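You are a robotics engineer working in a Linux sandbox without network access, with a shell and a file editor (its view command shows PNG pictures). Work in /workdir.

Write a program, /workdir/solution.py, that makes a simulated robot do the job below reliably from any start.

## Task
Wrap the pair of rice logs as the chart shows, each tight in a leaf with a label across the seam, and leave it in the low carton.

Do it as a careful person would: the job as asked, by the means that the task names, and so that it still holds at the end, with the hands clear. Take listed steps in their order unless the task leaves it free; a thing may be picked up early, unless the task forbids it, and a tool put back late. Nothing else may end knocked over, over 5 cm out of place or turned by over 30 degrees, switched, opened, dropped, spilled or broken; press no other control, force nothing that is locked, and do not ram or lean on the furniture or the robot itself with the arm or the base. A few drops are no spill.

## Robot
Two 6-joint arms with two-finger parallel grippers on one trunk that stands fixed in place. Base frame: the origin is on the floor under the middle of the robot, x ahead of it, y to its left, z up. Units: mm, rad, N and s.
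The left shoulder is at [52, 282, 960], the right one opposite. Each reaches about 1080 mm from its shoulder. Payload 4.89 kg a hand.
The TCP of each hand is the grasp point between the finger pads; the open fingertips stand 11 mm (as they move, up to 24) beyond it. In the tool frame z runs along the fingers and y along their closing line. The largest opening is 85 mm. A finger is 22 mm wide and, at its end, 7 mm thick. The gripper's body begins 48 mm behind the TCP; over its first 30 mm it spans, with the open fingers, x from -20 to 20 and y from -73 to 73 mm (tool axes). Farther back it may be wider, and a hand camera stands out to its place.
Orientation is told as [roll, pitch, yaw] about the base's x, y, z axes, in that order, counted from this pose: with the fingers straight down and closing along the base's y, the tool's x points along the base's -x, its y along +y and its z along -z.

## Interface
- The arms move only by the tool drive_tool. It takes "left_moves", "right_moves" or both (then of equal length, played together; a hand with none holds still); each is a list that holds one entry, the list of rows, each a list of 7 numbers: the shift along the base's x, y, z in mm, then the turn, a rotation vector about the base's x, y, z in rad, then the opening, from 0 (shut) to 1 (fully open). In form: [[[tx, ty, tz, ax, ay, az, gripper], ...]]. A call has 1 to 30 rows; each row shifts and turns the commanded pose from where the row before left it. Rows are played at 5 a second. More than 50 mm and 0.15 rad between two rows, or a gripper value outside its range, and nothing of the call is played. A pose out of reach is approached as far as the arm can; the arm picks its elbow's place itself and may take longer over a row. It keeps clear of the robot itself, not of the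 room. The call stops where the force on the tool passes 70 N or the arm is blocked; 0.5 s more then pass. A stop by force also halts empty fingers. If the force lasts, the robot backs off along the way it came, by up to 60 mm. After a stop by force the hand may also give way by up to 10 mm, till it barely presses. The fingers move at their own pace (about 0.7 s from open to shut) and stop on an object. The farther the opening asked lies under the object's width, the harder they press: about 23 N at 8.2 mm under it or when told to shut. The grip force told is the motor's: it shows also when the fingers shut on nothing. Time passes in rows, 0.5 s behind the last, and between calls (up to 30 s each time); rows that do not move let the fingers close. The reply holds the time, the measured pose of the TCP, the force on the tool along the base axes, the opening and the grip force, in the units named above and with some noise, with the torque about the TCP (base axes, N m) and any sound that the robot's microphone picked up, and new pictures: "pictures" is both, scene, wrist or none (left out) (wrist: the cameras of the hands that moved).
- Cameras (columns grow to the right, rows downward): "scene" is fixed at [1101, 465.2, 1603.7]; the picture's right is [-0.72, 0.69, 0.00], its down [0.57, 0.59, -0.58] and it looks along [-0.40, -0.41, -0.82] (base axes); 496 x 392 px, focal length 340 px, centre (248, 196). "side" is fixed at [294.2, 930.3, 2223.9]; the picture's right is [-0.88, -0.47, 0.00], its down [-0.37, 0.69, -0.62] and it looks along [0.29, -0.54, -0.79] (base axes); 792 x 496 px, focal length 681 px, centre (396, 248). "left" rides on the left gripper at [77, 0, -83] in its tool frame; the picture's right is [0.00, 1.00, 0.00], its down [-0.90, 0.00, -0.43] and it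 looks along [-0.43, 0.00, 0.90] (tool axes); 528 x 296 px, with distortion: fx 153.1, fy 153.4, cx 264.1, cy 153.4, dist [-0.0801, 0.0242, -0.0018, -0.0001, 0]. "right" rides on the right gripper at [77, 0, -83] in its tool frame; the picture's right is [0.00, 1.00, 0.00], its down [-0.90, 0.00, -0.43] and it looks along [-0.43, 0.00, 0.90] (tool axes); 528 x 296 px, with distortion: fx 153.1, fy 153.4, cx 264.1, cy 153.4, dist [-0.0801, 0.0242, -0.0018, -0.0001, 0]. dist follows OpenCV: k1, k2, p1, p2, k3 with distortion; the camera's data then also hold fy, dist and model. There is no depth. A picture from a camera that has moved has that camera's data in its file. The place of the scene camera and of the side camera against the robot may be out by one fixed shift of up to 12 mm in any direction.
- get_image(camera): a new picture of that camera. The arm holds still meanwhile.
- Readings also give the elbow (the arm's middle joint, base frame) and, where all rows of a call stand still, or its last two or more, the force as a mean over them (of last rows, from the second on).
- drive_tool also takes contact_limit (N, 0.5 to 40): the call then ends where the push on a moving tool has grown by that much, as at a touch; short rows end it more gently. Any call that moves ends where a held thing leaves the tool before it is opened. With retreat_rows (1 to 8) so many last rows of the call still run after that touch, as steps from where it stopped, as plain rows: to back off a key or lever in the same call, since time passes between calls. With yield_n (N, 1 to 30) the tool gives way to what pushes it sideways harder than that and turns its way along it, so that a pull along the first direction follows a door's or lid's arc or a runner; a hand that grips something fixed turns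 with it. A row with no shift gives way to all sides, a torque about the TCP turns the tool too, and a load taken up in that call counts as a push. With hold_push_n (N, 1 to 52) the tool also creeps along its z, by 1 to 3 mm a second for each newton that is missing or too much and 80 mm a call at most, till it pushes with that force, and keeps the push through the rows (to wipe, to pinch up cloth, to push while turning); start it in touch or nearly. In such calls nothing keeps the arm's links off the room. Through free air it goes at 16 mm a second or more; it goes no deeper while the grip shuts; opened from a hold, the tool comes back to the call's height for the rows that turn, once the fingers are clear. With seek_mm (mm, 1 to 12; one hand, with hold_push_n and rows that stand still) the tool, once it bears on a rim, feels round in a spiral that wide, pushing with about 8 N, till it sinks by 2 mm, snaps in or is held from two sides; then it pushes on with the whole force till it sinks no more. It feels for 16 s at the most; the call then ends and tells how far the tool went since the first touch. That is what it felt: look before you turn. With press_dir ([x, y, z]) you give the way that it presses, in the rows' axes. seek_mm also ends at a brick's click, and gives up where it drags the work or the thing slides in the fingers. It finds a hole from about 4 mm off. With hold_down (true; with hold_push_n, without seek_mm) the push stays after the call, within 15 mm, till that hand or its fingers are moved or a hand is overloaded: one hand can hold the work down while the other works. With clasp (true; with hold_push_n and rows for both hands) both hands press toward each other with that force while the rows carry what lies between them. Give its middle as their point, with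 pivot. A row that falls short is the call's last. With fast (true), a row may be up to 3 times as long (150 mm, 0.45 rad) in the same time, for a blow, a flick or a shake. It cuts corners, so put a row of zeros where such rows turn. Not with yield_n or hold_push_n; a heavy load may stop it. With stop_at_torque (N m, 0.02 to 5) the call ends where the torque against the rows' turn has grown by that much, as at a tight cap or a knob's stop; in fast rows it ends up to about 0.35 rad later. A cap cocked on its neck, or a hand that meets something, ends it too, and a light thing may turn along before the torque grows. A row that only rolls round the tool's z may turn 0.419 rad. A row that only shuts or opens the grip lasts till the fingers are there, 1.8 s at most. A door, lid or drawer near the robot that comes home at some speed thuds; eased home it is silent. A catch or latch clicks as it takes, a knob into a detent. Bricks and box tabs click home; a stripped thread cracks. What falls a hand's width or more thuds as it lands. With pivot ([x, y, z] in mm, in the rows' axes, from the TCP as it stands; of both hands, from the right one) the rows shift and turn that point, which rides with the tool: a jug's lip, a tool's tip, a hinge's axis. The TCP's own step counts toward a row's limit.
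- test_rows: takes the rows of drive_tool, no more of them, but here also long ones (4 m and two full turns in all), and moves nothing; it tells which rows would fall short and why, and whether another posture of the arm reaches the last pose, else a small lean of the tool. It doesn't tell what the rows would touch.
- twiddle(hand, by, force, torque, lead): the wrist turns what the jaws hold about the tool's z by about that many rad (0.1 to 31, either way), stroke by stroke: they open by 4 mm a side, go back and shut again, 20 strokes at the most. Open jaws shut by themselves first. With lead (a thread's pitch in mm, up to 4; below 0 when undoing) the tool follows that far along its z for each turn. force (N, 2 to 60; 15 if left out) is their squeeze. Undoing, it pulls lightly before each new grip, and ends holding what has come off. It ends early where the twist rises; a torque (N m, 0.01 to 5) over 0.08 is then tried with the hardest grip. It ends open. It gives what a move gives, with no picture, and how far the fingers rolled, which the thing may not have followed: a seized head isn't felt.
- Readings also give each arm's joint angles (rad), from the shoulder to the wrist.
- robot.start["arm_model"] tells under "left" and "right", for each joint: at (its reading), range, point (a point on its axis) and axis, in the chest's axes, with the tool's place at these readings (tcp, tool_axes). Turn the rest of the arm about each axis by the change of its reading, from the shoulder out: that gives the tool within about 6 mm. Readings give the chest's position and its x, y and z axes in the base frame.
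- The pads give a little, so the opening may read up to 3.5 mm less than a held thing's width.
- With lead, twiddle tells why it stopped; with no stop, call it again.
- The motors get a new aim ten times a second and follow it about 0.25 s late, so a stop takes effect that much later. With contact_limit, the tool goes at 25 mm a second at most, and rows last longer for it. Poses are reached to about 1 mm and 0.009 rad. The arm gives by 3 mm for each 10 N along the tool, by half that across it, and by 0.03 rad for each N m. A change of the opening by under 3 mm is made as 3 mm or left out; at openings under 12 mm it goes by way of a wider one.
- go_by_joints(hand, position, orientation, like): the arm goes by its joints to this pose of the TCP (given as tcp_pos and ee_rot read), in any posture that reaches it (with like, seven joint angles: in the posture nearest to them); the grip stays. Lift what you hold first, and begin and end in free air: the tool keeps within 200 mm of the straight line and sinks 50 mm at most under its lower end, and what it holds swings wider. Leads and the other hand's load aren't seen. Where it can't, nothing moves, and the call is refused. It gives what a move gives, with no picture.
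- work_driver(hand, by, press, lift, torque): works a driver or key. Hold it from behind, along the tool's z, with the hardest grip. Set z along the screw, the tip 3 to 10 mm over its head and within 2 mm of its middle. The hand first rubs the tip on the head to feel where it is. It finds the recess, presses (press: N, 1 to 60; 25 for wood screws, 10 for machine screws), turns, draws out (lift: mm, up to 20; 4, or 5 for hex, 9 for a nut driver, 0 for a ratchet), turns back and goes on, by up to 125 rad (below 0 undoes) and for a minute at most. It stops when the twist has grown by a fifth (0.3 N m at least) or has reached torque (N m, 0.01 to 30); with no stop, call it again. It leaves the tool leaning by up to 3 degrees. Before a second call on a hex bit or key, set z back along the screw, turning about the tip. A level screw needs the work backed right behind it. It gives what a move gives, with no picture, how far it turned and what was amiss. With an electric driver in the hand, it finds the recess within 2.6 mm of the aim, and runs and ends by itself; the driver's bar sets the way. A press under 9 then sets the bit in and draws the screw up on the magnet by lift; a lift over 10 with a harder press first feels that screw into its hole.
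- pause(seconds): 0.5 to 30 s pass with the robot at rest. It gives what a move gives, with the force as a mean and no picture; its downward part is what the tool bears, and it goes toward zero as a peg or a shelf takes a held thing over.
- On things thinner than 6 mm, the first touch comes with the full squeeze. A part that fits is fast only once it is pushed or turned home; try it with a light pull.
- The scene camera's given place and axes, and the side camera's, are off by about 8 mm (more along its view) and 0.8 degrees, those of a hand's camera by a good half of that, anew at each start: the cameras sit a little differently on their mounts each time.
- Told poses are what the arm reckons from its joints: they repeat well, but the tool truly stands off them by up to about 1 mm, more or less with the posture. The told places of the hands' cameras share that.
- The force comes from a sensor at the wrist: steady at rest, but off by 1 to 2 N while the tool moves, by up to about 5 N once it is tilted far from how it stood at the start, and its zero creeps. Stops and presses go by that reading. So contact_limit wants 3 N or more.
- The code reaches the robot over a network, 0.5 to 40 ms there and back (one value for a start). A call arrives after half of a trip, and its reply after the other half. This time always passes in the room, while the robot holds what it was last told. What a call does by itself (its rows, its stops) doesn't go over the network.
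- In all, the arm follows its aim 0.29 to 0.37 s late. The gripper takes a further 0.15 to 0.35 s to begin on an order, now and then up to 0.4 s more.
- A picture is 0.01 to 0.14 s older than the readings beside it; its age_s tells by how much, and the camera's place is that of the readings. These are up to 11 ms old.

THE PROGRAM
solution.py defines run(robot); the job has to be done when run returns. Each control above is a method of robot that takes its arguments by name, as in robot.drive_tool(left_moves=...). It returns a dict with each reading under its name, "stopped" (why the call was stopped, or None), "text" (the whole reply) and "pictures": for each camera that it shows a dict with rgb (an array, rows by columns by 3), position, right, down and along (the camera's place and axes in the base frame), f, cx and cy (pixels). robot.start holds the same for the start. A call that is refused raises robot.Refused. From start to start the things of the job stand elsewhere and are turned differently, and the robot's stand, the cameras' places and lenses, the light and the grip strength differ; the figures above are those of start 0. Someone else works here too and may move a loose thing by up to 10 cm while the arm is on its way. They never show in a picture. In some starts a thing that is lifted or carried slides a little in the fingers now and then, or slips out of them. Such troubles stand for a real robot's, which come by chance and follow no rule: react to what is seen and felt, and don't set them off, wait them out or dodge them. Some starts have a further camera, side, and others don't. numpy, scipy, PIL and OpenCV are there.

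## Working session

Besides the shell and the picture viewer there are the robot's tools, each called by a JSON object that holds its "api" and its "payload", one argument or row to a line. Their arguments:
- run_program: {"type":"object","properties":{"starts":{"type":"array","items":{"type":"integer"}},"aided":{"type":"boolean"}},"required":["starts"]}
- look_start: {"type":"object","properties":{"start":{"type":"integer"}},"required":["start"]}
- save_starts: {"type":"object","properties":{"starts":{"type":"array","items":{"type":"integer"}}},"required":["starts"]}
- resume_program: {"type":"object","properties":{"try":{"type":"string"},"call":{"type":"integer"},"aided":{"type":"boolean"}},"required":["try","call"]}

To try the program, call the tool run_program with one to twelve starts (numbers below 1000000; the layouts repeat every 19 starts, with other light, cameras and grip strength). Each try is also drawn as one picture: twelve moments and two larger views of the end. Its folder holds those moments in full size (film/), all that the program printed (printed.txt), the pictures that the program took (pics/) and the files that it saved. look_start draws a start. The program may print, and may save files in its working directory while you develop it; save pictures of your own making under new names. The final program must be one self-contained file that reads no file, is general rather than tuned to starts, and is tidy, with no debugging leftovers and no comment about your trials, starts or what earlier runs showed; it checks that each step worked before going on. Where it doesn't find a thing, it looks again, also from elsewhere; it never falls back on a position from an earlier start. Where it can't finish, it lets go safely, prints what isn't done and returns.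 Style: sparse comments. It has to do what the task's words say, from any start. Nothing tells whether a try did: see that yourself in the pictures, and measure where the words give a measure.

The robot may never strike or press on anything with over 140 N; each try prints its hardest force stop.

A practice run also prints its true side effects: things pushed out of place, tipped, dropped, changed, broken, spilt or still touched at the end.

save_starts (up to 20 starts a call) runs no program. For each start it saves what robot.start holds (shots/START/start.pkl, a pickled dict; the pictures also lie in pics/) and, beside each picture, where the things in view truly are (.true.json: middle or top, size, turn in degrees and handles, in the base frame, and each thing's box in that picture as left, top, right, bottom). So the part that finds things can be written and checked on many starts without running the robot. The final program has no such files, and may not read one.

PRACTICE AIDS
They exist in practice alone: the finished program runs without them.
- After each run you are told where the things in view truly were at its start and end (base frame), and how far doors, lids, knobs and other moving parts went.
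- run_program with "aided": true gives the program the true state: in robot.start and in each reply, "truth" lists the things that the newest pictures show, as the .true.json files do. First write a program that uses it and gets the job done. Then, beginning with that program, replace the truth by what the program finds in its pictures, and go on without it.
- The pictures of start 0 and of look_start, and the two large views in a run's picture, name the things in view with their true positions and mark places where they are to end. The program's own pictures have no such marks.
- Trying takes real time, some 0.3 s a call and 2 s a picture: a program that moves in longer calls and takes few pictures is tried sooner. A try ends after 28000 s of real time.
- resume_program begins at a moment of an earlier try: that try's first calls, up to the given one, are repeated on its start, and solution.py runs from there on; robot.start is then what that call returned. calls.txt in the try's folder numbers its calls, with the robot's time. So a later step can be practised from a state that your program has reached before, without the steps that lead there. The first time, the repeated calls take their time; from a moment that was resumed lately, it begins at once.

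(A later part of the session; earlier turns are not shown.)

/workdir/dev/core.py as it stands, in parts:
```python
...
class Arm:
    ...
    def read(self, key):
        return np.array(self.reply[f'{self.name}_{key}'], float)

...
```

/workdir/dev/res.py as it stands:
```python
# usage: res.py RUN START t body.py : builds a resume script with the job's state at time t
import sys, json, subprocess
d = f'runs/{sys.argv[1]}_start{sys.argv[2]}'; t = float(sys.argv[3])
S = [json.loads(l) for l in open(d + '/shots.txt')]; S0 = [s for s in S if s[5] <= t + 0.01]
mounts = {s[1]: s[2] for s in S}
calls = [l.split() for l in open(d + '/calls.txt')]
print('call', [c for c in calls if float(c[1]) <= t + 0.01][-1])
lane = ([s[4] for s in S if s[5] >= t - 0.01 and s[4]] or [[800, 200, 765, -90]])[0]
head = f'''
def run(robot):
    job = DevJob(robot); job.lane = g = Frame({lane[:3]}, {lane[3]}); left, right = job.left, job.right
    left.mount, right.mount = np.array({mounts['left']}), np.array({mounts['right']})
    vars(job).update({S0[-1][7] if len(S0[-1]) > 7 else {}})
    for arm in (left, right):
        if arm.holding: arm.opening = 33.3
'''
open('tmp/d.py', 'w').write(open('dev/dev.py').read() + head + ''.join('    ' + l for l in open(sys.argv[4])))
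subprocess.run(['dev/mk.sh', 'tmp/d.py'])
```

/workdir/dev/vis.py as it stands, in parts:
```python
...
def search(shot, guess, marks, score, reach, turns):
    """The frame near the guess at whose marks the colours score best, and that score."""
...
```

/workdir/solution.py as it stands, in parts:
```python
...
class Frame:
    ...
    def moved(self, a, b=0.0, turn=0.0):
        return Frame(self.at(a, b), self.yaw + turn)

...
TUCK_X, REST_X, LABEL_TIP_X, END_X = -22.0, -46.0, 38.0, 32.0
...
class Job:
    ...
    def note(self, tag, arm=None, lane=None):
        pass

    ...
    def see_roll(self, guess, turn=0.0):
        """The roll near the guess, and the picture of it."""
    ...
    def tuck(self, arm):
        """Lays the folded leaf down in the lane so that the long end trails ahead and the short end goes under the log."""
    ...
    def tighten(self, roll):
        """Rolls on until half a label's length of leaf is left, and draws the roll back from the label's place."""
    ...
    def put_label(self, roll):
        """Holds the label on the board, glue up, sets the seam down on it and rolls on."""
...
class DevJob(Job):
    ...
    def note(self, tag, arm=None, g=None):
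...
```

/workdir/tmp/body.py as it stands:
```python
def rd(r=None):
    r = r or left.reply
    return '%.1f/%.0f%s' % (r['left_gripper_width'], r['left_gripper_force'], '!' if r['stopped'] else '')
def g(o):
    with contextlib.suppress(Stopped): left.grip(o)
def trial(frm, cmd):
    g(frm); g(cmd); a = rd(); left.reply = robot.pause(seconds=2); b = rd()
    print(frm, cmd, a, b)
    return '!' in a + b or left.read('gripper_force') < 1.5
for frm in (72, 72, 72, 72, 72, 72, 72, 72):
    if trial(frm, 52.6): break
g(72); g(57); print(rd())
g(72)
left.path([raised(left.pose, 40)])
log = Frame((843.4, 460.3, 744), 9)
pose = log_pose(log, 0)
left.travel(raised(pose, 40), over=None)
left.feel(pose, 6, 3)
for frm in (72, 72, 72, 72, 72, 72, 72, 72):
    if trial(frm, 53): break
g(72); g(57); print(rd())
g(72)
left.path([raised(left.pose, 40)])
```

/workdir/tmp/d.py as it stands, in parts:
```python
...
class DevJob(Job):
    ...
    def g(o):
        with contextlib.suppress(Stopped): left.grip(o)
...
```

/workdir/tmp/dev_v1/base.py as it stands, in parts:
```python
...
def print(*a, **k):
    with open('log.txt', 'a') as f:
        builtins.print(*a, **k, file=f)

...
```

```bash
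cd /workdir; cat dev/vis.py
```

```text
# ---------------------------------------------------------------- seeing

LEAF_LENGTH, LEAF_WIDTH = 165.0, 70.0
LOG_LENGTH, LOG_WIDTH = 58.0, 33.0
TRAY_Z, CARTON_Z = 744.0, 744.0
CARTON = (170.0, 140.0, 40.0)

# Linear mixes of red, green and blue that fall off at a thing's edge.
LEAFY, RICY, BLUISH, BROWNISH = (-1, 1, -0.2), (1, 0, 0), (-1, 0, 0.8), (0.8, 0, -1)


class Shot:
    """A hand camera's picture, balanced so that the table is white."""

    def __init__(self, arm, picture):
        self.arm = arm
        self.position = np.array(picture['position'], float)
        self.axes = Rot.from_matrix(np.column_stack([picture[k] for k in ('right', 'down', 'along')])).as_matrix()
        self.focal = np.array([picture['f'], picture.get('fy', picture['f'])])
        self.centre = np.array([picture['cx'], picture['cy']]) + PIXEL
        self.dist = np.array(picture.get('dist', np.zeros(5)), float)
        rgb = picture['rgb'].astype(np.float32)
        pale = rgb[rgb.min(2) > 0.72 * rgb.max(2)]
        self.rgb = rgb / np.median(pale[pale[:, 1] >= np.percentile(pale[:, 1], 70)], 0)

    def camera(self, mount=None):
        mount = self.arm.mount if mount is None else mount
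        return self.position + self.axes @ mount[:3], self.axes @ Rot.from_rotvec(mount[3:], degrees=True).as_matrix()

    def project(self, points, mount=None):
        eye, axes = self.camera(mount)
        c = (points - eye) @ axes
        x, y = np.moveaxis(np.clip(c[..., :2] / np.maximum(c[..., 2:], 1e-3), -4, 4), -1, 0)
        k1, k2, p1, p2, k3 = self.dist
        r2 = x * x + y * y
        gain = 1 + r2 * (k1 + r2 * (k2 + r2 * k3))
        bent = (x * gain + 2 * p1 * x * y + p2 * (r2 + 2 * x * x), y * gain + 2 * p2 * x * y + p1 * (r2 + 2 * y * y))
        return np.stack(bent, -1) * self.focal + self.centre

    def sample(self, pixels):
        """Colours at a two-dimensional array of pixels; NaN outside the picture."""
        return cv2.remap(self.rgb, pixels.astype(np.float32), None, cv2.INTER_LINEAR, borderValue=(np.nan,) * 3)

    def colours(self, points):
        return self.sample(self.project(points))

    def plan(self, frame, a, b, h=0.0):
        """The colours on a level plane at one cell a millimetre, indexed [a, b], and the cells' places."""
        cells = np.stack(np.meshgrid(np.arange(*a), np.arange(*b), [h], indexing='ij'), -1)[:, :, 0]
        return self.colours(frame.world(cells)), cells


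def shares(rgb):
    return np.moveaxis(rgb / (rgb.sum(-1, keepdims=True) + 0.05), -1, 0)


def is_green(rgb):
    r, g, b = shares(rgb)
    return (g - r > 0.035) & (g - b > 0.035)


def is_blue(rgb):
    r, g, b = shares(rgb)
    return (b - r > 0.15) & (b > g)


def is_brown(rgb):
    r, g, b = shares(rgb)
    return (r - b > 0.14) & (r - g > 0.04) & (g > b)


def is_label(rgb):
    r, g, b = shares(rgb)
    return (g - r < 0.015) & (np.abs(r - b) < 0.055) & (rgb[..., 2] > 0.33)


def patches(mask, cells, least, gap=3):
    """The cells of each connected patch of at least so many cells, largest first."""
    kernel = np.ones((gap, gap), np.uint8)
    mask = cv2.morphologyEx(cv2.morphologyEx(mask.astype(np.uint8), cv2.MORPH_CLOSE, kernel), cv2.MORPH_OPEN, kernel)
    _, ids, stats, _ = cv2.connectedComponentsWithStats(mask)
    order = 1 + np.argsort(-stats[1:, cv2.CC_STAT_AREA])
    return [cells[ids == i] for i in order if stats[i, cv2.CC_STAT_AREA] >= least]


def rectangle(patch):
    """Middle, heading of the long side, length and width."""
    middle, (length, width), yaw = cv2.minAreaRect(patch[:, :2].astype(np.float32))
    if width > length:
        length, width, yaw = width, length, yaw + 90
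    return np.array(middle), wrap(yaw, 180), length, width


def box(length, width, *heights):
    return np.array([(a * length / 2, b * width / 2, h) for h in heights for a in (-1, 1) for b in (-1, 1)])


def silhouette(shot, frame, corners):
    """The edges of a convex body's outline, in its own frame, with the inside on their left as the camera sees it."""
    eye, axes = shot.camera()
    c = (frame.world(corners) - eye) @ axes
    ring = corners[cv2.convexHull((c[:, :2] / c[:, 2:] * 1000).astype(np.float32), returnPoints=False)[::-1, 0]]
    return list(zip(ring, np.roll(ring, -1, 0)))


def search(shot, guess, marks, score, reach, turns):
    """The frame near the guess at whose marks the colours score best, and that score."""
    for step in (4, 1):
        shifts = np.stack(np.meshgrid(*[np.arange(-reach, reach + 1, step)] * 2, [0]), -1).reshape(-1, 3) @ guess.axes.T
        tries = []
        for turn in range(-turns, turns + 1, step):
            turned = guess.moved(0, 0, turn)
            scores = score(shot.colours(turned.world(marks(turned)) + shifts[:, None]))
            tries.append((scores.max() - abs(turn) * 1e-4, Frame(guess.o + shifts[scores.argmax()], turned.yaw)))
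        best, guess = max(tries, key=lambda pair: pair[0])
        reach = turns = 4
    return guess, best


def edge_points(shot, frame, edges, mix, span):
    """For points along the edges: the points, the nearby pixels where the mix falls off most, the normals."""
    points, ahead = [], []
    for start, end in edges:
        length = np.linalg.norm(end - start)
        for t in np.arange(2.0, length - 1.9, 2.5):
            points.append(start + (end - start) * t / length)
            ahead.append(start + (end - start) * (t + 1) / length)
    points = np.array(points)
    pixels = shot.project(frame.world(points))
    along = shot.project(frame.world(ahead)) - pixels
    normals = along[:, ::-1] * (-1, 1) / (np.linalg.norm(along, axis=1, keepdims=True) + 1e-9)
    offsets = np.arange(-span - 1.5, span + 1.6, 0.25)
    rgb = shot.sample(pixels[:, None] + offsets[:, None] * normals[:, None])
    profile = np.nan_to_num(rgb) @ np.array(mix, float)
    fall = profile[:, :-8] - profile[:, 8:]
    peak = fall.max(1, keepdims=True)
    near = np.abs(np.arange(fall.shape[1]) - fall.argmax(1)[:, None]) <= 6
    weight = np.maximum(fall - 0.5 * peak, 0) * near + 1e-9
    found = pixels + normals * (weight @ offsets[4:-4] / weight.sum(1))[:, None]
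    good = np.isfinite(rgb).all((1, 2)) & (peak[:, 0] > 0.05)
    return points[good], found[good], normals[good], len(points)


def align(shots, frames, outline, mix, spans=(6, 3, 2), calibrate=False):
    """Fits the frames, and if asked the camera's mount, to the edges. Also tells the share of edge that fits."""
    arm = shots[0].arm
    for span in spans:
        seen = [(shot, i, *edge_points(shot, frame, outline(shot, frame), mix, span))
                for shot in shots for i, frame in enumerate(frames)]
        count = 3 * len(frames)

        def misses(x):
            mount = x[count + 1:] if calibrate else None
            moved = [frame.moved(*x[3 * i:3 * i + 3]) for i, frame in enumerate(frames)]
            out = [((shot.project(moved[i].world(points), mount) - found) * normals).sum(1) + x[count]
                   for shot, i, points, found, normals, _ in seen]
            return np.concatenate(out + [x[:count] / 20, x[count:count + 1], x[count + 1:] / MOUNT_SPREAD[:len(x) - count - 1]])

        x = np.r_[np.zeros(count + 1), arm.mount if calibrate else []]
        x = least_squares(misses, x, loss='cauchy', f_scale=span / 4).x
        fitting = np.sum(np.abs(misses(x)[:-len(x)]) < 1.2) / sum(s[-1] for s in seen)
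        frames = [frame.moved(*x[3 * i:3 * i + 3]) for i, frame in enumerate(frames)]
        if calibrate:
            arm.mount = x[count + 1:]
    align.grow = x[count]
    return frames, fitting


MOUNT_SPREAD = np.array([8.0, 8.0, 8.0, 1.0, 1.0, 1.0])
PIXEL = -0.5
ON_BOARD = Frame((0, 0, BOARD_Z), 0)


def leaf_outline(shot, frame):
    return silhouette(shot, frame, box(LEAF_LENGTH, LEAF_WIDTH, 0.5))


def spot_leaves(shot, logs=()):
    """Open leaves, each by its middle, from left to right. The logs may hide parts of them."""
    rgb, cells = shot.plan(ON_BOARD, (600, 1050), (-350, 500))
    green, leaves = is_green(rgb), []
    for log in logs:
        if abs(log.o[2] - BOARD_Z) < 5:
            green |= (np.abs(log.local(cells)[..., :2]) < (40, 15)).all(-1)
    for patch in patches(green, cells, 5500, 5):
        middle, yaw, length, width = rectangle(patch)
        if abs(length - LEAF_LENGTH) < 25 and abs(width - LEAF_WIDTH) < 15:
            leaves.append(Frame((*middle, BOARD_Z), yaw))
    return sorted(leaves, key=lambda leaf: -leaf.o[1])


def is_rice(rgb):
    r, g, b = shares(rgb)
    return (r - b > 0.018) & (g - b > 0.012) & (np.abs(r - g) < 0.03) & (rgb[..., 0] > 0.3)


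def prism(radius, length, height, sides=16):
    """A roll that lies across its frame, its axis at the given height."""
    turns = np.arange(0.5, sides) * 360 / sides
    return np.array([(radius * sin(t), b, height + radius * cos(t)) for t in turns for b in (-length / 2, length / 2)])


def log_outline(shot, frame):
    return silhouette(shot, frame, prism(17.3, LOG_LENGTH - 4, LOG_WIDTH / 2, 8))


def spot_logs(shot, frame, a, b):
    """Bare logs within bounds in the frame, each by a frame on its support whose u runs across it."""
    rgb, cells = shot.plan(frame, a, b, LOG_WIDTH / 2 + 2)
    logs = []
    for patch in patches(is_rice(cv2.GaussianBlur(rgb, (0, 0), 1.2)), cells, 1100, 5):
        middle, _, length, width = rectangle(patch)
        if 45 < length < 90 and 26 < width < 55:
            yaw = heading(np.linalg.eigh(np.cov(patch[:, :2].T))[1][:, 0])
            logs.append(Frame(frame.at(*middle), wrap(frame.yaw + yaw, 180)))
        elif 3400 < len(patch) < 7000 and length < 140:
            logs.append(one_of_two(shot, Frame(frame.at(*middle), 0)))
    return [log for log in logs if stands_out(shot, log)]


def one_of_two(shot, guess):
    """One of two logs that lie close together."""
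    def marks(frame):
        return np.vstack([spread(silhouette(shot, frame, prism(17 + grow, LOG_LENGTH - 4 + 2 * grow, LOG_WIDTH / 2, 8)), 40)
                          for grow in (-4, 4)])

    def score(rgb):
        pale = ~(is_blue(rgb) | is_green(rgb) | is_brown(rgb))
        return 2 * pale[:, :40].mean(1) - pale[:, 40:].mean(1)

    return search(shot, guess, marks, score, 36, 88)[0]


def stands_out(shot, log):
    """Whether the pale patch lies on something coloured."""
    rgb = shot.colours(log.world([spread(silhouette(shot, log, prism(25, LOG_LENGTH + 16, LOG_WIDTH / 2, 8)), 40)]))
    return np.mean(is_blue(rgb) | is_green(rgb) | is_brown(rgb)) > 0.4


def on_board(board, points, margin=0.0):
    return (np.abs(board.local(points)[..., :2]) < np.array(BOARD) / 2 - margin).all(-1)


def supported(shot, board, thing):
    """Slides a log or roll along the line of sight until it lies on the board, or else as low as the tray."""
    eye, middle = shot.camera()[0], thing.at(0, 0, ROLL_RADIUS)
    for z in (BOARD_Z, TRAY_Z):
        place = eye + (middle - eye) * (z + ROLL_RADIUS - eye[2]) / (middle[2] - eye[2]) - ROLL_RADIUS * UP
        if on_board(board, place):
            break
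    return Frame(place, thing.yaw)


def spot_board(shot, guess):
    (board,), fitting = align([shot], [guess], lambda shot, frame: silhouette(shot, frame, box(*BOARD, 0, TABLE_Z - BOARD_Z)),
                              BROWNISH, (12, 6, 3, 2))
    spot_board.fit = fitting
    return board if fitting > 0.5 else None


def carton_outline(shot, frame):
    return silhouette(shot, frame, box(*CARTON[:2], 0, CARTON[2]))


def spot_carton(shot, board):
    """The carton, by a frame on the table whose u runs along it."""
    rgb, cells = shot.plan(Frame((0, 0, TABLE_Z), 0), (560, 1000), (-560, 200), CARTON[2] - 5)
    for patch in patches(is_brown(rgb) & ~on_board(board, cells, -15), cells, 14000, 9):
        middle, yaw, length, width = rectangle(patch)
        if abs(length - CARTON[0]) < 35 and abs(width - CARTON[1]) < 35:
            fits = [align([shot], [Frame((*middle, TABLE_Z), yaw + turn)], carton_outline, BROWNISH, (9, 5, 2))
                    for turn in (0, 90)]
            (carton,), fitting = max(fits, key=lambda fit: fit[1])
            spot_carton.fit = [f[1] for f in fits]
            if fitting > 0.5:
                return carton


BOARD = (180.0, 270.0)
LABEL_LENGTH, LABEL_WIDTH = 62.0, 28.0
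LABEL_SLOPE, LABEL_TOP, LABEL_PLACES = 52.7, 858.0 - TABLE_Z, (27.0, -27.0)
PLATE_EDGE, PLATE_HALF = 40.5, 64.0


def on_plate(s, b):
    """A point so far down the labels' slope, in the holder's frame, whose origin is under the labels' tops."""
    return np.array([s * cos(LABEL_SLOPE), b, LABEL_TOP - s * sin(LABEL_SLOPE)])


def holder_outline(places):
    ring = [(75, PLATE_HALF), (PLATE_EDGE, PLATE_HALF)]
    for b in places:
        near, far = b + LABEL_WIDTH / 2, b - LABEL_WIDTH / 2
        ring += [(PLATE_EDGE, near), (LABEL_LENGTH, near), (LABEL_LENGTH, far), (PLATE_EDGE, far)]
    ring = [on_plate(*p) for p in ring + [(PLATE_EDGE, -PLATE_HALF), (75, -PLATE_HALF)]]
    return lambda shot, frame: list(zip(ring, ring[1:]))


def spot_blue(shot):
    """The label holder's rough place, from its dark blue."""
    rgb, cells = shot.plan(Frame((0, 0, TABLE_Z), 0), (720, 1250), (-600, 150), 45)
    found = patches(is_blue(rgb) & (rgb[..., 1] < 0.56 * rgb[..., 2]), cells, 3000, 7)
    return Frame((*found[0].mean(0)[:2], TABLE_Z), 70).moved(-69, -35) if found else None


def spot_holder(shot, guess):
    """The holder's frame and the places on it that still have a label."""
    blue = [on_plate(s, b) for s in (45, 56, 71) for b in (-58, -48, -7, 7, 48, 58)]
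    blue += [on_plate(71, b) for b in (-27, 27)] + [(a, 55, 10) for a in (70, 105, 140)] + [(143, 25, 10)]
    clear = [on_plate(s, b) for s in (20, 35) for b in (-58, -48, -7, 7, 48, 58)] + [on_plate(48, -71)]
    clear += [(a, 78, 5) for a in (90, 115, 140)] + [(168, b, 5) for b in (-20, 20, 50)]
    feet = np.array([[on_plate(s, b + off) for s in (46, 56) for off in (-9, 0, 9)] for b in LABEL_PLACES])

    def score(hits):
        bare = hits[:, -12:].reshape(-1, 2, 6).sum(2)
        body = hits[:, :len(blue)].sum(1) - hits[:, len(blue):-12].sum(1)
        return body - bare.min(1) - np.minimum(bare.max(1), 7 - bare.max(1))

    marks = np.vstack([blue, clear, *feet])
    holder, _ = search(shot, guess, lambda frame: marks, lambda rgb: score(is_blue(rgb)), 48, 48)
    places = [b for b, n in zip(LABEL_PLACES, is_blue(shot.colours(holder.world(feet))).sum(1)) if n < 3]
    (holder,), fitting = align([shot], [holder], holder_outline(places), BLUISH, (4, 3, 2))
    return (holder, places) if fitting > 0.55 and places else None


ROLL_RADIUS, LABEL_ARC = 18.2, 186.0


def rear_outline(shot, frame, grow=0.0):
    """A roll's outline without its front, where the leaf's tail may lie."""
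    edges = silhouette(shot, frame, prism(ROLL_RADIUS + grow, LEAF_WIDTH + 2 * grow, 17.8))
    return [(p, q) for p, q in edges if p[0] + q[0] < 1.2 * ROLL_RADIUS]


def roll_outline(shot, frame):
    return silhouette(shot, frame, prism(ROLL_RADIUS + 0.3, LEAF_WIDTH, 17.8))


def spread(edges, count):
    """So many points, evenly along the edges."""
    starts, ends = np.array(edges).swapaxes(0, 1)
    lengths = np.linalg.norm(ends - starts, axis=1)
    along = (np.arange(count) + 0.5) / count * lengths.sum()
    i = np.searchsorted(lengths.cumsum(), along)
    return ends[i] + (starts - ends)[i] * ((lengths.cumsum()[i] - along) / lengths[i])[:, None]


def spot_roll(shot, guess, reach=28, turns=16):
    """The roll near the guess, by a frame on its support whose u runs across it."""
    def marks(frame):
        return np.vstack([spread(rear_outline(shot, frame, grow), 30) for grow in (-3.5, 3.5)])

    def score(rgb):
        green = is_green(rgb)
        return green[:, :30].mean(1) - green[:, 30:].mean(1)

    roll, best = search(shot, guess, marks, score, reach, turns)
    outline = rear_outline if tail_of(shot, roll) > 21 else roll_outline
    (roll,), fitting = align([shot], [roll], outline, LEAFY, (5, 3, 2))
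    spot_roll.fit = best, fitting
    return roll if best > 0.55 and best + fitting > 1.0 else None


def spot_loose_roll(shot, board, packed):
    """A roll anywhere in view, other than the packed ones."""
    rgb, cells = shot.plan(ON_BOARD, (520, 975), (-560, 650), 8)
    green = is_green(rgb)
    for other in packed:
        green &= (np.abs(other.local(ON_BOARD.world(cells))[..., :2]) > (27, 48)).any(-1)
    for patch in patches(green, cells, 400, 5):
        if rectangle(patch)[2] < 115:
            guess = supported(shot, board, Frame((*patch.mean(0)[:2], BOARD_Z - 10), -90))
            roll = spot_roll(shot, guess, 32, 88)
            if roll and all(roll.distance(other) > 32 for other in packed):
                return roll


def tail_of(shot, roll):
    """How far the leaf reaches ahead of the roll's middle."""
    rgb = shot.plan(roll, (12, 90), (-29, -17))[0]
    return 12 + np.argmax(np.r_[0, np.cumsum(np.mean(rgb[..., 1] > rgb[..., 0], 1) - 0.5)])


def label_turn(shot, roll):
    """How many degrees the label's middle has gone past the roll's top; 180 if no label shows."""
    a, _, h = roll.local(shot.camera()[0])
    turns = np.arange(-57, 58, 3) + round(heading((h - ROLL_RADIUS, a)))
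    ring = [[(ROLL_RADIUS * sin(t), b, ROLL_RADIUS * (1 + cos(t))) for b in (-27, -23, 23, 27, *range(-8, 9, 2))] for t in turns]
    blue = shot.colours(roll.world(ring))[..., 2]
    pale = np.median(blue[:, 4:], 1) > 1.6 * np.median(blue[:, :4], 1)
    label, leaf = turns[pale], turns[~pale]
    if len(label) < 3:
        return 180
    if len(leaf) < 3:
        return 0
    return label.max() - LABEL_ARC / 2 if leaf.mean() > label.mean() else label.min() + LABEL_ARC / 2


def label_outline(shot, frame):
    ring = np.array([(25, 14, 1.5), (0, 14, 0.3), (0, -14, 0.3), (25, -14, 1.5)], float)
    return list(zip(ring, ring[1:]))


def spot_label(shot, guess):
    """The free end of the label that lies on the board near the guess."""
    marks = np.array([(a, b, 0.5) for a in (3, 12, 22) for b in (-11, 0, 11)]
                     + [(-3, b, 0) for b in (-10, 0, 10)] + [(a, b, 0) for a in (3, 12, 22) for b in (-17, 17)])

    def score(rgb):
        pale = is_label(rgb)
        return pale[:, :9].mean(1) - pale[:, 9:].mean(1)

    label, best = search(shot, guess, lambda frame: marks, score, 16, 20)
    (label,), fitting = align([shot], [label], label_outline, (0, 0, 1), (4, 3, 2))
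    spot_label.fit = best, fitting
    return label if best > 0.7 and fitting > 0.5 else None
```

```bash
cd /workdir; ls runs | tail -20; cat runs/040_start326/printed.txt | head -70 | cut -c1-170; cat dev/dbg.py; cat dev/pick.py
```

```text
034_start315
034_start317
034_start318
034_start319
034_start320
034_start321
034_start322
035_start314
036_start314
037_start314
038_start314
039_start314
040_start323
040_start324
040_start326
040_start329
040_start333
040_start335
040_start337
040_start338

import builtins
def print(*a, **k):
    with open('log.txt', 'a') as f:
        builtins.print(*a, **k, file=f)

def truth(r, name):
    return [t for t in r.get('truth', []) if name in t['name'] and 'centre' in t]
import sys, glob, json
# usage: pick.py RUN START tag  -> lists picture files with that tag and time
d = f'runs/{sys.argv[1]}_start{sys.argv[2]}'
fs = sorted((f for f in glob.glob(d + '/pics/*.png') if '/000_' not in f), key=lambda f: int(f.split('/')[-1].split('_')[0]))
print(' '.join('%s@%.0f:%s' % (json.loads(l)[0].replace(' ', '_')[:6], json.loads(l)[5], f.split('/')[-1][:-4].replace('_left', 'l').replace('_right', 'r')) for l, f in zip(open(d + '/shots.txt'), fs) if len(sys.argv) < 4 or float(sys.argv[3]) <= json.loads(l)[5] <= float(sys.argv[4])))
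```

```bash
cd /workdir; ls runs/040_start326; cat runs/040_start326/log.txt | head -75 | cut -c1-150; python3 dev/pick.py 040 326 300 470; cat dev/mont.py
```

```text
calls.txt
film
film.png
log.txt
pics
printed.txt
shots.txt
solution.py
trace.txt
cal 1.00
board [-0.4  0.1  0. ] -0.1 fit 0.85
cal 0.99
log t56 Fz3 w55.2 g8
bed fit 0.94
bed [28.6  2.5] 0.7
spare [(10, 'left'), (-106, 'right')]
lane [-16.  68.] -103 left
hung t78 Fz-0 w41.6 g0
fold t82 Fz0 w34.8 g9
hung t90 Fz0 w34.8 g9
hung t96 Fz0 w36.4 g14
drawn t100 Fz5 w35.6 g11
roll [-17.9   1.6] yaw 1.5 tail 33 turn 180 fit 1.00 0.92
take t110 Fz2 w36.8 g14
roll [-44.6   0.5] yaw 1.7 tail 19 turn 180 fit 1.00 1.00
label skew 0 t128 Fz-2 w1.2 g30
roll [-43.8   0.7] yaw 1.0 tail 19 turn 180 fit 1.00 0.95
laid (array([-15.5,   0.3]), np.float64(-0.2)) fit 1.00 1.00
take t146 Fz0 w37.2 g15
landed t152 Fz2 w37.2 g14
roll [-5.7 -0.1] yaw 0.6 tail 16 turn 180 fit 1.00 0.84
take t178 Fz0 w35.6 g9
roll [7.1 2.9] yaw 1.6 tail 15 turn 180 fit 1.00 0.86
take t189 Fz0 w36.0 g11
roll [21.9  1.3] yaw 0.6 tail 15 turn 180 fit 1.00 0.88
take t201 Fz0 w36.0 g11
roll [32.3  0.6] yaw -0.3 tail 13 turn 180 fit 1.00 0.73
take t213 Fz1 w36.4 g12
roll [35.7  1.2] yaw -2.2 tail 13 turn -63 fit 0.77 0.50
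take t225 Fz3 w36.8 g14
roll [32.7 -0.4] yaw 0.3 tail 14 turn 0 fit 0.77 0.62
carry left 0
take t235 Fz1 w35.6 g8
aim [ 0.8 -0.8  0. ] 0.77
packed [ 1.7 -0.9  0. ] 0
log t260 Fz3 w55.6 g8
bed fit 0.97
bed [29.9  2.7] 2.2
spare [(10, 'left'), (-49, 'right')]
lane [-36.  12.] -106 left
hung t286 Fz-1 w40.4 g1
fold t290 Fz1 w34.8 g6
hung t298 Fz0 w34.8 g6
hung t304 Fz1 w36.4 g14
drawn t308 Fz4 w35.6 g12
roll [-20.2   3.2] yaw 0.2 tail 41 turn 180 fit 1.00 0.98
take t319 Fz5 w36.8 g14
roll [-44.2  -2.1] yaw -0.7 tail 25 turn 180 fit 1.00 1.00
label skew 4 t337 Fz-2 w1.2 g31
roll [-43.9  -2. ] yaw -0.3 tail 25 turn 180 fit 1.00 1.00
laid (array([-13.9,  -1.2]), np.float64(0.3)) fit 1.00 1.00
take t354 Fz0 w36.8 g14
landed t360 Fz0 w36.8 g14
roll [-6.2 -0.3] yaw 1.5 tail 32 turn 180 fit 1.00 0.96
take t387 Fz-0 w36.0 g11
roll [9.8 0.5] yaw -0.4 tail 16 turn 180 fit 1.00 0.79
A stroke failed: the left hand missed its grip
roll [7.4 3. ] yaw 10.9 tail 21 turn 180 fit 1.00 0.98
take t410 Fz1 w35.2 g7
roll [8.5 0.8] yaw 4.8 tail 23 turn 180 fit 1.00 0.96
take t421 Fz0 w34.8 g5
roll [12.8  3.1] yaw -1.0 tail 19 turn 180 fit 1.00 0.57
take t434 Fz0 w36.0 g8
roll [21.   2.1] yaw 21.7 tail 22 turn 180 fit 1.00 1.00
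take t445 Fz-0 w34.8 g5
roll [-2.3  1.3] yaw -0.5 tail 16 turn 180 fit 1.00 0.81
take t458 Fz1 w36.0 g9
roll [13.8  1.3] yaw -0.8 tail 25 turn 180 fit 1.00 0.92
take t471 Fz-0 w35.2 g6
roll [17.  -0.2] yaw 4.7 tail 22 turn 180 fit 1.00 1.00
take t483 Fz0 w35.6 g8
roll [24.9  2.2] yaw 6.6 tail 18 turn 180 fit 1.00 0.78
take t494 Fz4 w35.2 g5
roll [25.   1.9] yaw 20.9 tail 21 turn 180 fit 1.00 1.00
roll@314:212l roll@327:221l next_l@331:224r roll@349:234l roll@382:253l roll@393:261l roll@404:270l roll@416:278l roll@429:287l roll@440:295l roll@453:304l roll@466:312l
import sys, cv2, glob, numpy as np
# usage: mont.py out scale cols files...
out, sc, cols = sys.argv[1], float(sys.argv[2]), int(sys.argv[3])
ims=[]
for f in sys.argv[4:]:
    crop=None
    if ':' in f:
        f,c=f.split(':'); crop=list(map(int,c.split(',')))
    im=cv2.imread(f)
    if crop: im=im[crop[1]:crop[3],crop[0]:crop[2]]
    im=cv2.resize(im,None,fx=sc,fy=sc,interpolation=cv2.INTER_CUBIC)
    cv2.putText(im,'/'.join(f.split('/')[-3::2]),(4,14),0,0.45,(0,0,255),1)
    ims.append(im)
h=max(i.shape[0] for i in ims); w=max(i.shape[1] for i in ims)
ims=[cv2.copyMakeBorder(i,0,h-i.shape[0]+2,0,w-i.shape[1]+2,0) for i in ims]
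while len(ims)%cols: ims.append(np.zeros_like(ims[0]))
cv2.imwrite(out,np.vstack([np.hstack(ims[i:i+cols]) for i in range(0,len(ims),cols)]))
```

```bash
cd /workdir; d=runs/040_start326/pics; python3 dev/mont.py tmp/m.png 2.2 3 $d/212_left.png:160,60,400,260 $d/234_left.png:160,60,400,260 $d/253_left.png:160,60,400,260 $d/261_left.png:160,60,400,260 $d/270_left.png:160,60,400,260 $d/278_left.png:160,60,400,260; awk '$2>=345 && $2<=400' runs/040_start326/calls.txt | cut -c1-100
```

```text
194 345.6 s drive_tool
195 348.6 s drive_tool
196 349.4 s drive_tool
197 349.4 s get_image
198 351.1 s drive_tool
199 353.3 s drive_tool
200 354.5 s drive_tool
201 357.1 s drive_tool
202 360.5 s drive_tool
203 361.5 s drive_tool
204 362.3 s drive_tool
205 364.3 s drive_tool
206 367.1 s drive_tool
207 368.4 s drive_tool
208 369.4 s drive_tool
209 371.0 s drive_tool
210 372.0 s drive_tool
211 378.6 s drive_tool
212 379.8 s drive_tool
213 381.6 s drive_tool
214 381.6 s get_image
215 383.7 s drive_tool
216 385.9 s drive_tool
217 387.1 s drive_tool
218 389.1 s drive_tool
219 390.9 s drive_tool
220 392.1 s drive_tool
221 393.4 s drive_tool
222 393.5 s get_image
223 395.7 s drive_tool
224 397.9 s drive_tool
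225 399.1 s drive_tool
```

View /workdir/tmp/m.png

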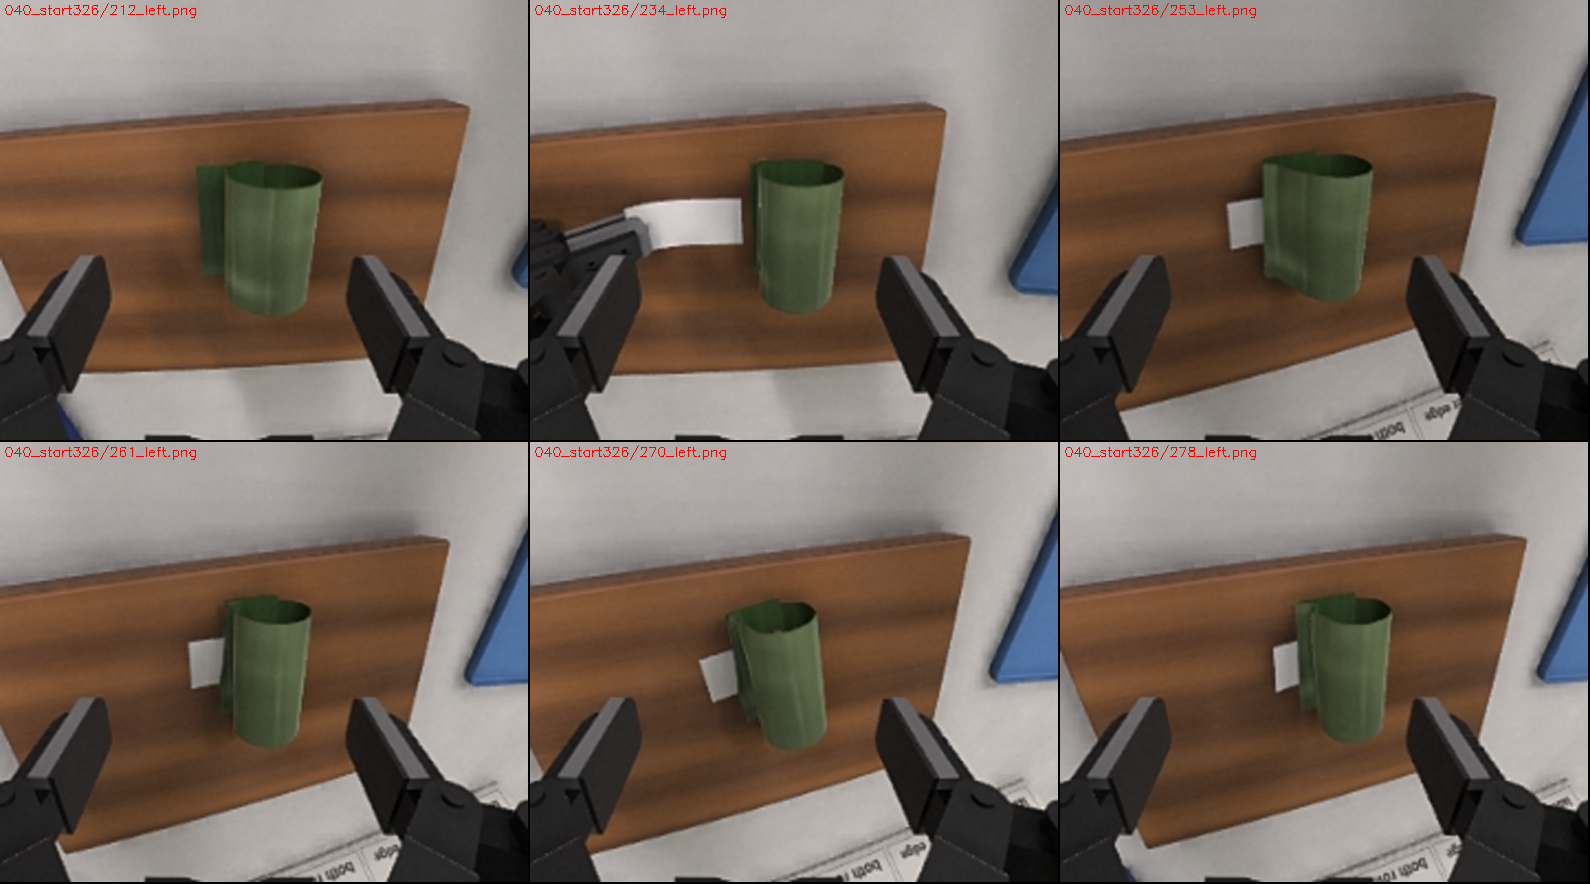

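```bash
cd /workdir; awk '$2>=276 && $2<=330' runs/040_start326/calls.txt | cut -c1-30 | tr '\n' ';'; python3 dev/pick.py 040 326 250 300; cat > tmp/b.py <<'E'
job.note('hung', left, g)
job.tuck(left)
roll = job.tighten(g.moved(TUCK_X + 5))
end = job.put_label(roll)
job.see_roll(end, 16)
E
python3 dev/res.py 040 326 298.5 tmp/b.py; tail -12 solution.py | cut -c1-250
```

```text
162 276.2 s drive_tool;163 280.6 s drive_tool;164 281.8 s drive_tool;165 283.8 s drive_tool;166 285.8 s drive_tool;167 288.6 s drive_tool;168 290.4 s drive_tool;169 292.2 s drive_tool;170 298.4 s drive_tool;171 304.0 s drive_tool;172 306.4 s drive_tool;173 308.2 s drive_tool;174 310.2 s drive_tool;175 312.6 s drive_tool;176 314.4 s drive_tool;177 314.4 s get_image;178 316.0 s drive_tool;179 318.2 s drive_tool;180 319.4 s drive_tool;181 321.4 s drive_tool;182 323.6 s drive_tool;183 324.8 s drive_tool;184 326.6 s drive_tool;185 326.6 s get_image;186 327.4 s drive_tool;log@252:179l log@254:182l leaf_w@271:194l
call ['170', '298.4', 's', 'drive_tool']

def run(robot):
    job = DevJob(robot); job.lane = g = Frame([792.1503482055144, 189.92784256789326, 765.0], -106); left, right = job.left, job.right
    left.mount, right.mount = np.array([-2.051602160466389, 2.114703825164743, 0.6491992804147264, -0.5704274470148839, 0.5668590541980852, -0.5580105092177929]), np.array([-0.984316714788539, 1.0444258495715466, 0.08024908748759806, 0.10084743809098
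    vars(job).update({'packed': {1: Frame([720.2441269404205, -188.24591264815868, 744.0], -95.57587887107871)}, 'skew': None, 'aside': 28.5, 'board': Frame([825.0038294485217, 170.93708770624113, 765.0], -11.594849382234907), 'carton': Frame([723.78
    for arm in (left, right):
        if arm.holding: arm.opening = 33.3
    job.note('hung', left, g)
    job.tuck(left)
    roll = job.tighten(g.moved(TUCK_X + 5))
    end = job.put_label(roll)
    job.see_roll(end, 16)
```

{"api": "resume_program", "payload": {
  "try": "040_start326",
  "call": 170,
  "aided": true
}}

```text
start 326: the program crashed; ended at 320 s after 14 calls; force stops 0; side effects: none; picture: runs/041_start326/film.png
truly, at the start (base frame, mm): low carton top [723.0, -159.0, 744.0], turned -96.0 degrees; long banana leaf middle [810.0, 235.0, 765.0], its own corners [[897.0, 252.0, 765.0], [736.0, 286.0, 765.0], [722.0, 218.0, 765.0], [883.0, 184.0, 765.0]], 100% lying open; long banana leaf middle [785.0, 118.0, 765.0], its own corners [[873.0, 135.0, 765.0], [711.0, 169.0, 765.0], [697.0, 100.0, 765.0], [858.0, 66.0, 765.0]], 100% lying open; sticky rice log middle [831.0, 481.0, 760.0], turned -24.0 degrees; sticky rice log middle [895.0, 453.0, 760.0], turned -24.0 degrees; sticky label middle [938.0, -150.0, 834.0], its own corners [[922.0, -167.0, 858.0], [950.0, -170.0, 858.0], [954.0, -133.0, 809.0], [926.0, -130.0, 809.0]], 69% lying open; sticky label middle [992.0, -156.0, 834.0], its own corners [[976.0, -173.0, 858.0], [1003.0, -176.0, 858.0], [1008.0, -139.0, 809.0], [980.0, -136.0, 809.0]], 69% lying open; low carton middle [723.0, -159.0, 760.0], turned -96.0 degrees
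truly, at the end (base frame, mm): low carton top [723.0, -159.0, 744.0], turned -96.0 degrees; long banana leaf middle [719.0, -191.0, 763.0], its own corners [[758.0, -193.0, 781.0], [750.0, -205.0, 747.0], [680.0, -196.0, 748.0], [689.0, -182.0, 781.0]], 27% lying open; long banana leaf middle [828.0, 252.0, 780.0], its own corners [[856.0, 214.0, 765.0], [862.0, 247.0, 766.0], [793.0, 261.0, 766.0], [788.0, 229.0, 766.0]], 39% lying open; sticky rice log middle [721.0, -187.0, 761.0], turned -96.0 degrees; sticky rice log middle [832.0, 255.0, 782.0], turned -103.0 degrees; sticky label middle [718.0, -184.0, 771.0], its own corners [[736.0, -171.0, 756.0], [708.0, -168.0, 754.0], [700.0, -205.0, 767.0], [728.0, -208.0, 765.0]], 71% lying open; sticky label middle [992.0, -156.0, 834.0], its own corners [[976.0, -173.0, 858.0], [1003.0, -176.0, 858.0], [1008.0, -139.0, 809.0], [980.0, -136.0, 809.0]], 69% lying open; wrapping board middle [824.0, 171.0, 752.0], turned -102.0 degrees; small blue tray middle [863.0, 467.0, 745.0], turned -113.0 degrees; label holder middle [973.0, -85.0, 791.0], turned -7.0 degrees; low carton middle [723.0, -159.0, 760.0], turned -96.0 degrees; wrapping chart middle [1173.0, 229.0, 873.0], turned -99.0 degrees
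Traceback (most recent call last):
  File "solution.py", line 1328, in run
    roll = job.tighten(g.moved(TUCK_X + 5))
  File "solution.py", line 1037, in tighten
    roll, shot = self.see_roll(roll)
                 ~~~~~~~~~~~~~^^^^^^
  File "solution.py", line 846, in see_roll
    roll, shot = self.find(self.left, 'roll', spot, self.left.reachable(*watch_pose(guess, turn)), guess.o)
                 ~~~~~~~~~^^^^^^^^^^^^^^^^^^^^^^^^^^^^^^^^^^^^^^^^^^^^^^^^^^^^^^^^^^^^^^^^^^^^^^^^^^^^^^^^^
  File "solution.py", line 778, in find
    raise Trouble(f'the {name} is not in sight')
<run_path>.Trouble: the roll is not in sight
```

```bash
cd /workdir; cat runs/041_start326/log.txt; ls runs/041_start326/pics; d=runs/041_start326/pics; python3 dev/mont.py tmp/m.png 1.5 2 $(ls $d/*left.png | tail -4)
```

```text
hung t298 Fz0 w34.8 g6 | in(103/103 h92 b-1) out(65/66 h22 b0) top 129 log(85 2 h102) box 35
hung t305 Fz1 w36.4 g14 | in(-0/2 h6 b1) out(19/21 h0 b4) top 56 log(1 5 h31) box 47
drawn t309 Fz5 w35.6 g12 | in(-15/-15 h0 b2) out(19/19 h0 b3) top 46 log(-20 6 h18) box 44
206_left.json
206_left.png
209_left.json
209_left.png
212_left.json
212_left.png
216_left.json
216_left.png
218_left.json
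218_left.png
220_left.json
220_left.png
```

View /workdir/tmp/m.png

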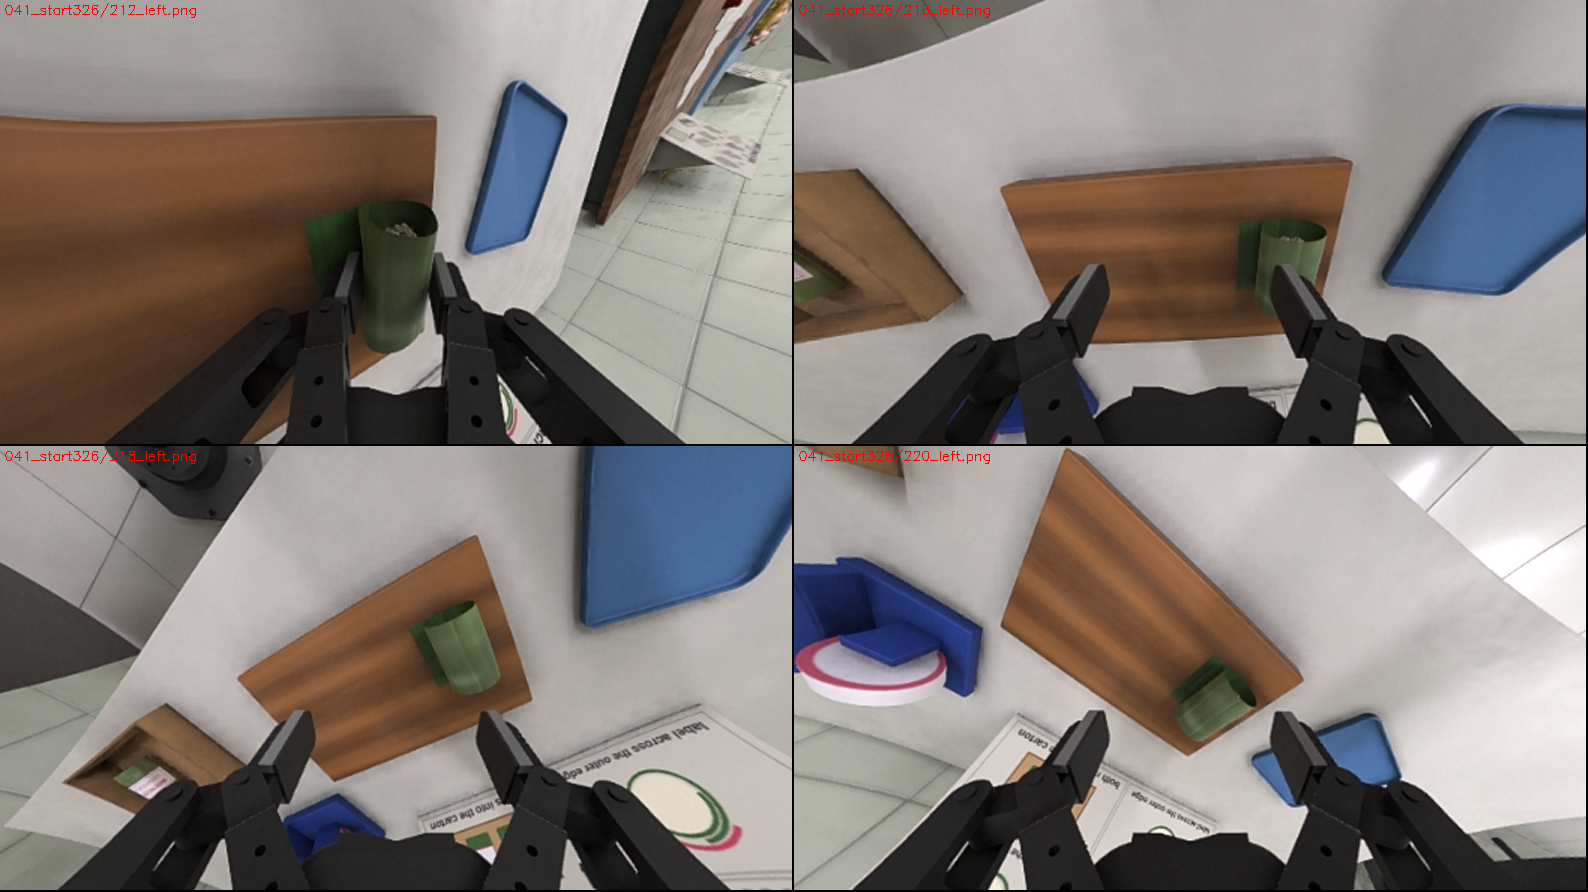

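```bash
cd /workdir; cat > dev/loose.py <<'E'
import re, glob, sys
for f in sorted(glob.glob('runs/0*/log.txt')):
    if not any(f[5:8] == a for a in sys.argv[1:]): continue
    L = open(f).read().split('\n'); out = ''
    for i, l in enumerate(L):
        if l.startswith('bed ['): bed = l[4:]
        if l.startswith('lane'): arm = l.split()[-1]
        if l.startswith(('fold', 'drawn')) and '|' in l:
            m = re.search(r'in\((-?\d+)/(-?\d+) h(-?\d+).*out\((-?\d+)/(-?\d+) h(-?\d+).*top (\d+) log\((-?\d+) (-?\d+) h(\d+)', l)
            if not m: continue
            v = list(map(int, m.groups()))
            if l.startswith('fold'): out = '%s %-20s %-5s fold in %d h%d out %d gap %d lg %d' % (f[5:17], bed, arm, (v[0]+v[1])/2 - v[7], v[2], (v[3]+v[4])/2 - v[7], v[6] - v[9] - 17, v[7])
            else:
                nxt = [x for x in L[i:i+3] if x.startswith('roll')]
                t = re.search(r'tail (\d+)', nxt[0]).group(1) if nxt else '-'
                m2 = nxt and re.search(r'in\((-?\d+)/(-?\d+) h(-?\d+).*top (\d+) log\((-?\d+) (-?\d+) h(\d+)', nxt[0])
                w = list(map(int, m2.groups())) if m2 else None
                print(out, '| drawn in %d out %d top %d' % ((v[0]+v[1])/2 - v[7], (v[3]+v[4])/2 - v[7], v[6]), '| tail', t, w and 'in %d h%d top %d' % ((w[0]+w[1])/2 - w[4], w[2], w[3]))
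E
python3 dev/loose.py 030 031 032 033 034
```

```text
032_start304 [28.6  2. ] 2.0      left  fold in 30 h1 out 55 gap 1 lg 0 | drawn in -5 out 41 top 39 | tail 37 in -10 h2 top 36
032_start304 [26.8  0.8] 0.8      left  fold in 29 h1 out 56 gap 1 lg 0 | drawn in -4 out 43 top 39 | tail 39 in -9 h2 top 36
032_start305 [29.1  2.4] 0.4      right fold in 25 h1 out 53 gap 5 lg 0 | drawn in -4 out 43 top 40 | tail 42 in -6 h1 top 37
032_start305 [29.9  0.8] 0.4      right fold in 33 h1 out 53 gap 1 lg 0 | drawn in 5 out 41 top 38 | tail - None
032_start306 [29.2  2.4] 0.4      left  fold in 29 h1 out 53 gap 2 lg 0 | drawn in -6 out 39 top 40 | tail 37 in -10 h2 top 36
032_start306 [29.1  1.4] 1.0      right fold in 17 h2 out 53 gap 7 lg 1 | drawn in -1 out 43 top 43 | tail 42 in -5 h1 top 36
032_start307 [28.1  1.8] 1.0      left  fold in 32 h1 out 56 gap 1 lg 0 | drawn in -7 out 39 top 38 | tail 36 in -11 h2 top 36
032_start307 [28.7  2.5] 0.9      left  fold in 31 h1 out 55 gap 1 lg 0 | drawn in -5 out 40 top 39 | tail 36 in -10 h2 top 37
032_start308 [27.1  1.9] -0.0     left  fold in 30 h1 out 55 gap 1 lg 0 | drawn in -6 out 40 top 39 | tail 36 in -11 h2 top 37
032_start308 [26.9  4. ] 1.3      right fold in 18 h4 out 57 gap 6 lg -1 | drawn in 0 out 48 top 39 | tail 48 in -1 h1 top 36
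032_start309 [27.4  2.6] 2.1      left  fold in 29 h1 out 55 gap 1 lg 1 | drawn in -6 out 41 top 39 | tail 37 in -11 h2 top 36
032_start309 [28.2  2.7] 1.3      right fold in 29 h1 out 55 gap 1 lg 1 | drawn in -5 out 43 top 38 | tail 37 in -10 h2 top 36
032_start310 [28.3  2.8] 1.2      left  fold in 29 h1 out 55 gap 1 lg 0 | drawn in -5 out 41 top 38 | tail 39 in -11 h2 top 36
032_start310 [29.1  4.3] 1.4      right fold in 33 h1 out 53 gap 1 lg 1 | drawn in -7 out 37 top 38 | tail 34 in -11 h2 top 37
032_start311 [27.7  3.1] 1.6      left  fold in 30 h1 out 56 gap 1 lg 0 | drawn in -4 out 38 top 39 | tail 36 in -10 h1 top 37
032_start311 [28.5  3.1] 1.0      left  fold in 33 h1 out 54 gap 1 lg 1 | drawn in -6 out 38 top 38 | tail 35 in -11 h2 top 36
032_start312 [29.4  2.6] 1.3      left  fold in 34 h1 out 53 gap 1 lg 0 | drawn in -7 out 37 top 38 | tail 34 in -11 h2 top 37
032_start312 [28.7  3.1] 1.4      left  fold in 25 h1 out 53 gap 3 lg 0 | drawn in 0 out 46 top 40 | tail 44 in -5 h1 top 36
032_start313 [28.6  2. ] 0.6      left  fold in 20 h1 out 55 gap 5 lg 0 | drawn in 0 out 44 top 42 | tail 42 in -5 h1 top 36
032_start313 [27.7  1.5] 1.3      left  fold in 23 h1 out 56 gap 3 lg 0 | drawn in -1 out 44 top 42 | tail 43 in -5 h1 top 37
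 | drawn in -7 out 33 top 37 | tail - None
034_start211 [27.9  2.5] 1.5      left  fold in 31 h1 out 53 gap 1 lg 1 | drawn in -6 out 33 top 39 | tail 32 in -11 h2 top 38
034_start211 [26.5  2. ] 1.1      right fold in 29 h1 out 57 gap 1 lg 0 | drawn in -5 out 38 top 40 | tail 37 in -9 h1 top 37
034_start314 [27.4 -0.6] 1.0      left  fold in 26 h1 out 55 gap 3 lg 0 | drawn in 0 out 42 top 42 | tail 43 in -5 h1 top 37
034_start314 [28.6  2.9] 0.2      left  fold in 33 h1 out 53 gap 1 lg 0 | drawn in -7 out 31 top 39 | tail 34 in -11 h1 top 38
034_start315 [28.   2.2] 0.9      left  fold in 30 h1 out 55 gap 1 lg 0 | drawn in -5 out 37 top 39 | tail 35 in -11 h1 top 37
034_start315 [29.   2.2] 1.2      left  fold in 30 h1 out 55 gap 1 lg -1 | drawn in -5 out 35 top 39 | tail 35 in -11 h1 top 37
034_start317 [27.1  1.6] 1.4      left  fold in 29 h1 out 57 gap 1 lg 0 | drawn in -3 out 40 top 40 | tail 40 in -7 h0 top 37
034_start317 [28.6  1.8] 1.4      right fold in 33 h1 out 53 gap 1 lg 1 | drawn in -7 out 33 top 38 | tail 33 in -11 h2 top 38
034_start318 [29.7  0.3] 2.7      left  fold in 31 h1 out 54 gap 1 lg -1 | drawn in -6 out 30 top 41 | tail 29 in -12 h2 top 38
034_start318 [28.6  2.8] 1.0      left  fold in 30 h1 out 54 gap 1 lg 0 | drawn in -6 out 33 top 38 | tail 32 in -10 h2 top 38
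034_start319 [28.4  1.3] 1.1      left  fold in 33 h1 out 54 gap 1 lg 1 | drawn in -7 out 36 top 38 | tail 34 in -11 h2 top 37
034_start319 [28.8  2.2] 1.8      left  fold in 31 h1 out 54 gap 1 lg 0 | drawn in -7 out 38 top 38 | tail 35 in -10 h2 top 36
034_start320 [27.6  3.6] 0.4      left  fold in 30 h1 out 56 gap 1 lg 0 | drawn in -5 out 39 top 39 | tail 38 in -9 h1 top 36
034_start320 [28.1  2.3] 0.7      right fold in 30 h1 out 56 gap 1 lg -1 | drawn in -4 out 42 top 40 | tail 39 in -9 h2 top 36
034_start321 [28.2  1.9] 0.5      left  fold in 33 h1 out 53 gap 1 lg 0 | drawn in -7 out 34 top 38 | tail 33 in -11 h2 top 37
034_start321 [27.   2.8] 1.1      left  fold in 29 h1 out 55 gap 1 lg 0 | drawn in -5 out 36 top 39 | tail 35 in -11 h2 top 37
034_start322 [29.3  2.4] 0.3      left  fold in 32 h1 out 52 gap 1 lg 1 | drawn in -7 out 34 top 38 | tail 32 in -12 h2 top 37
034_start322 [28.1  1.5] 0.4      left  fold in 30 h1 out 55 gap 1 lg 0 | drawn in -4 out 33 top 41 | tail 31 in -10 h1 top 37
```

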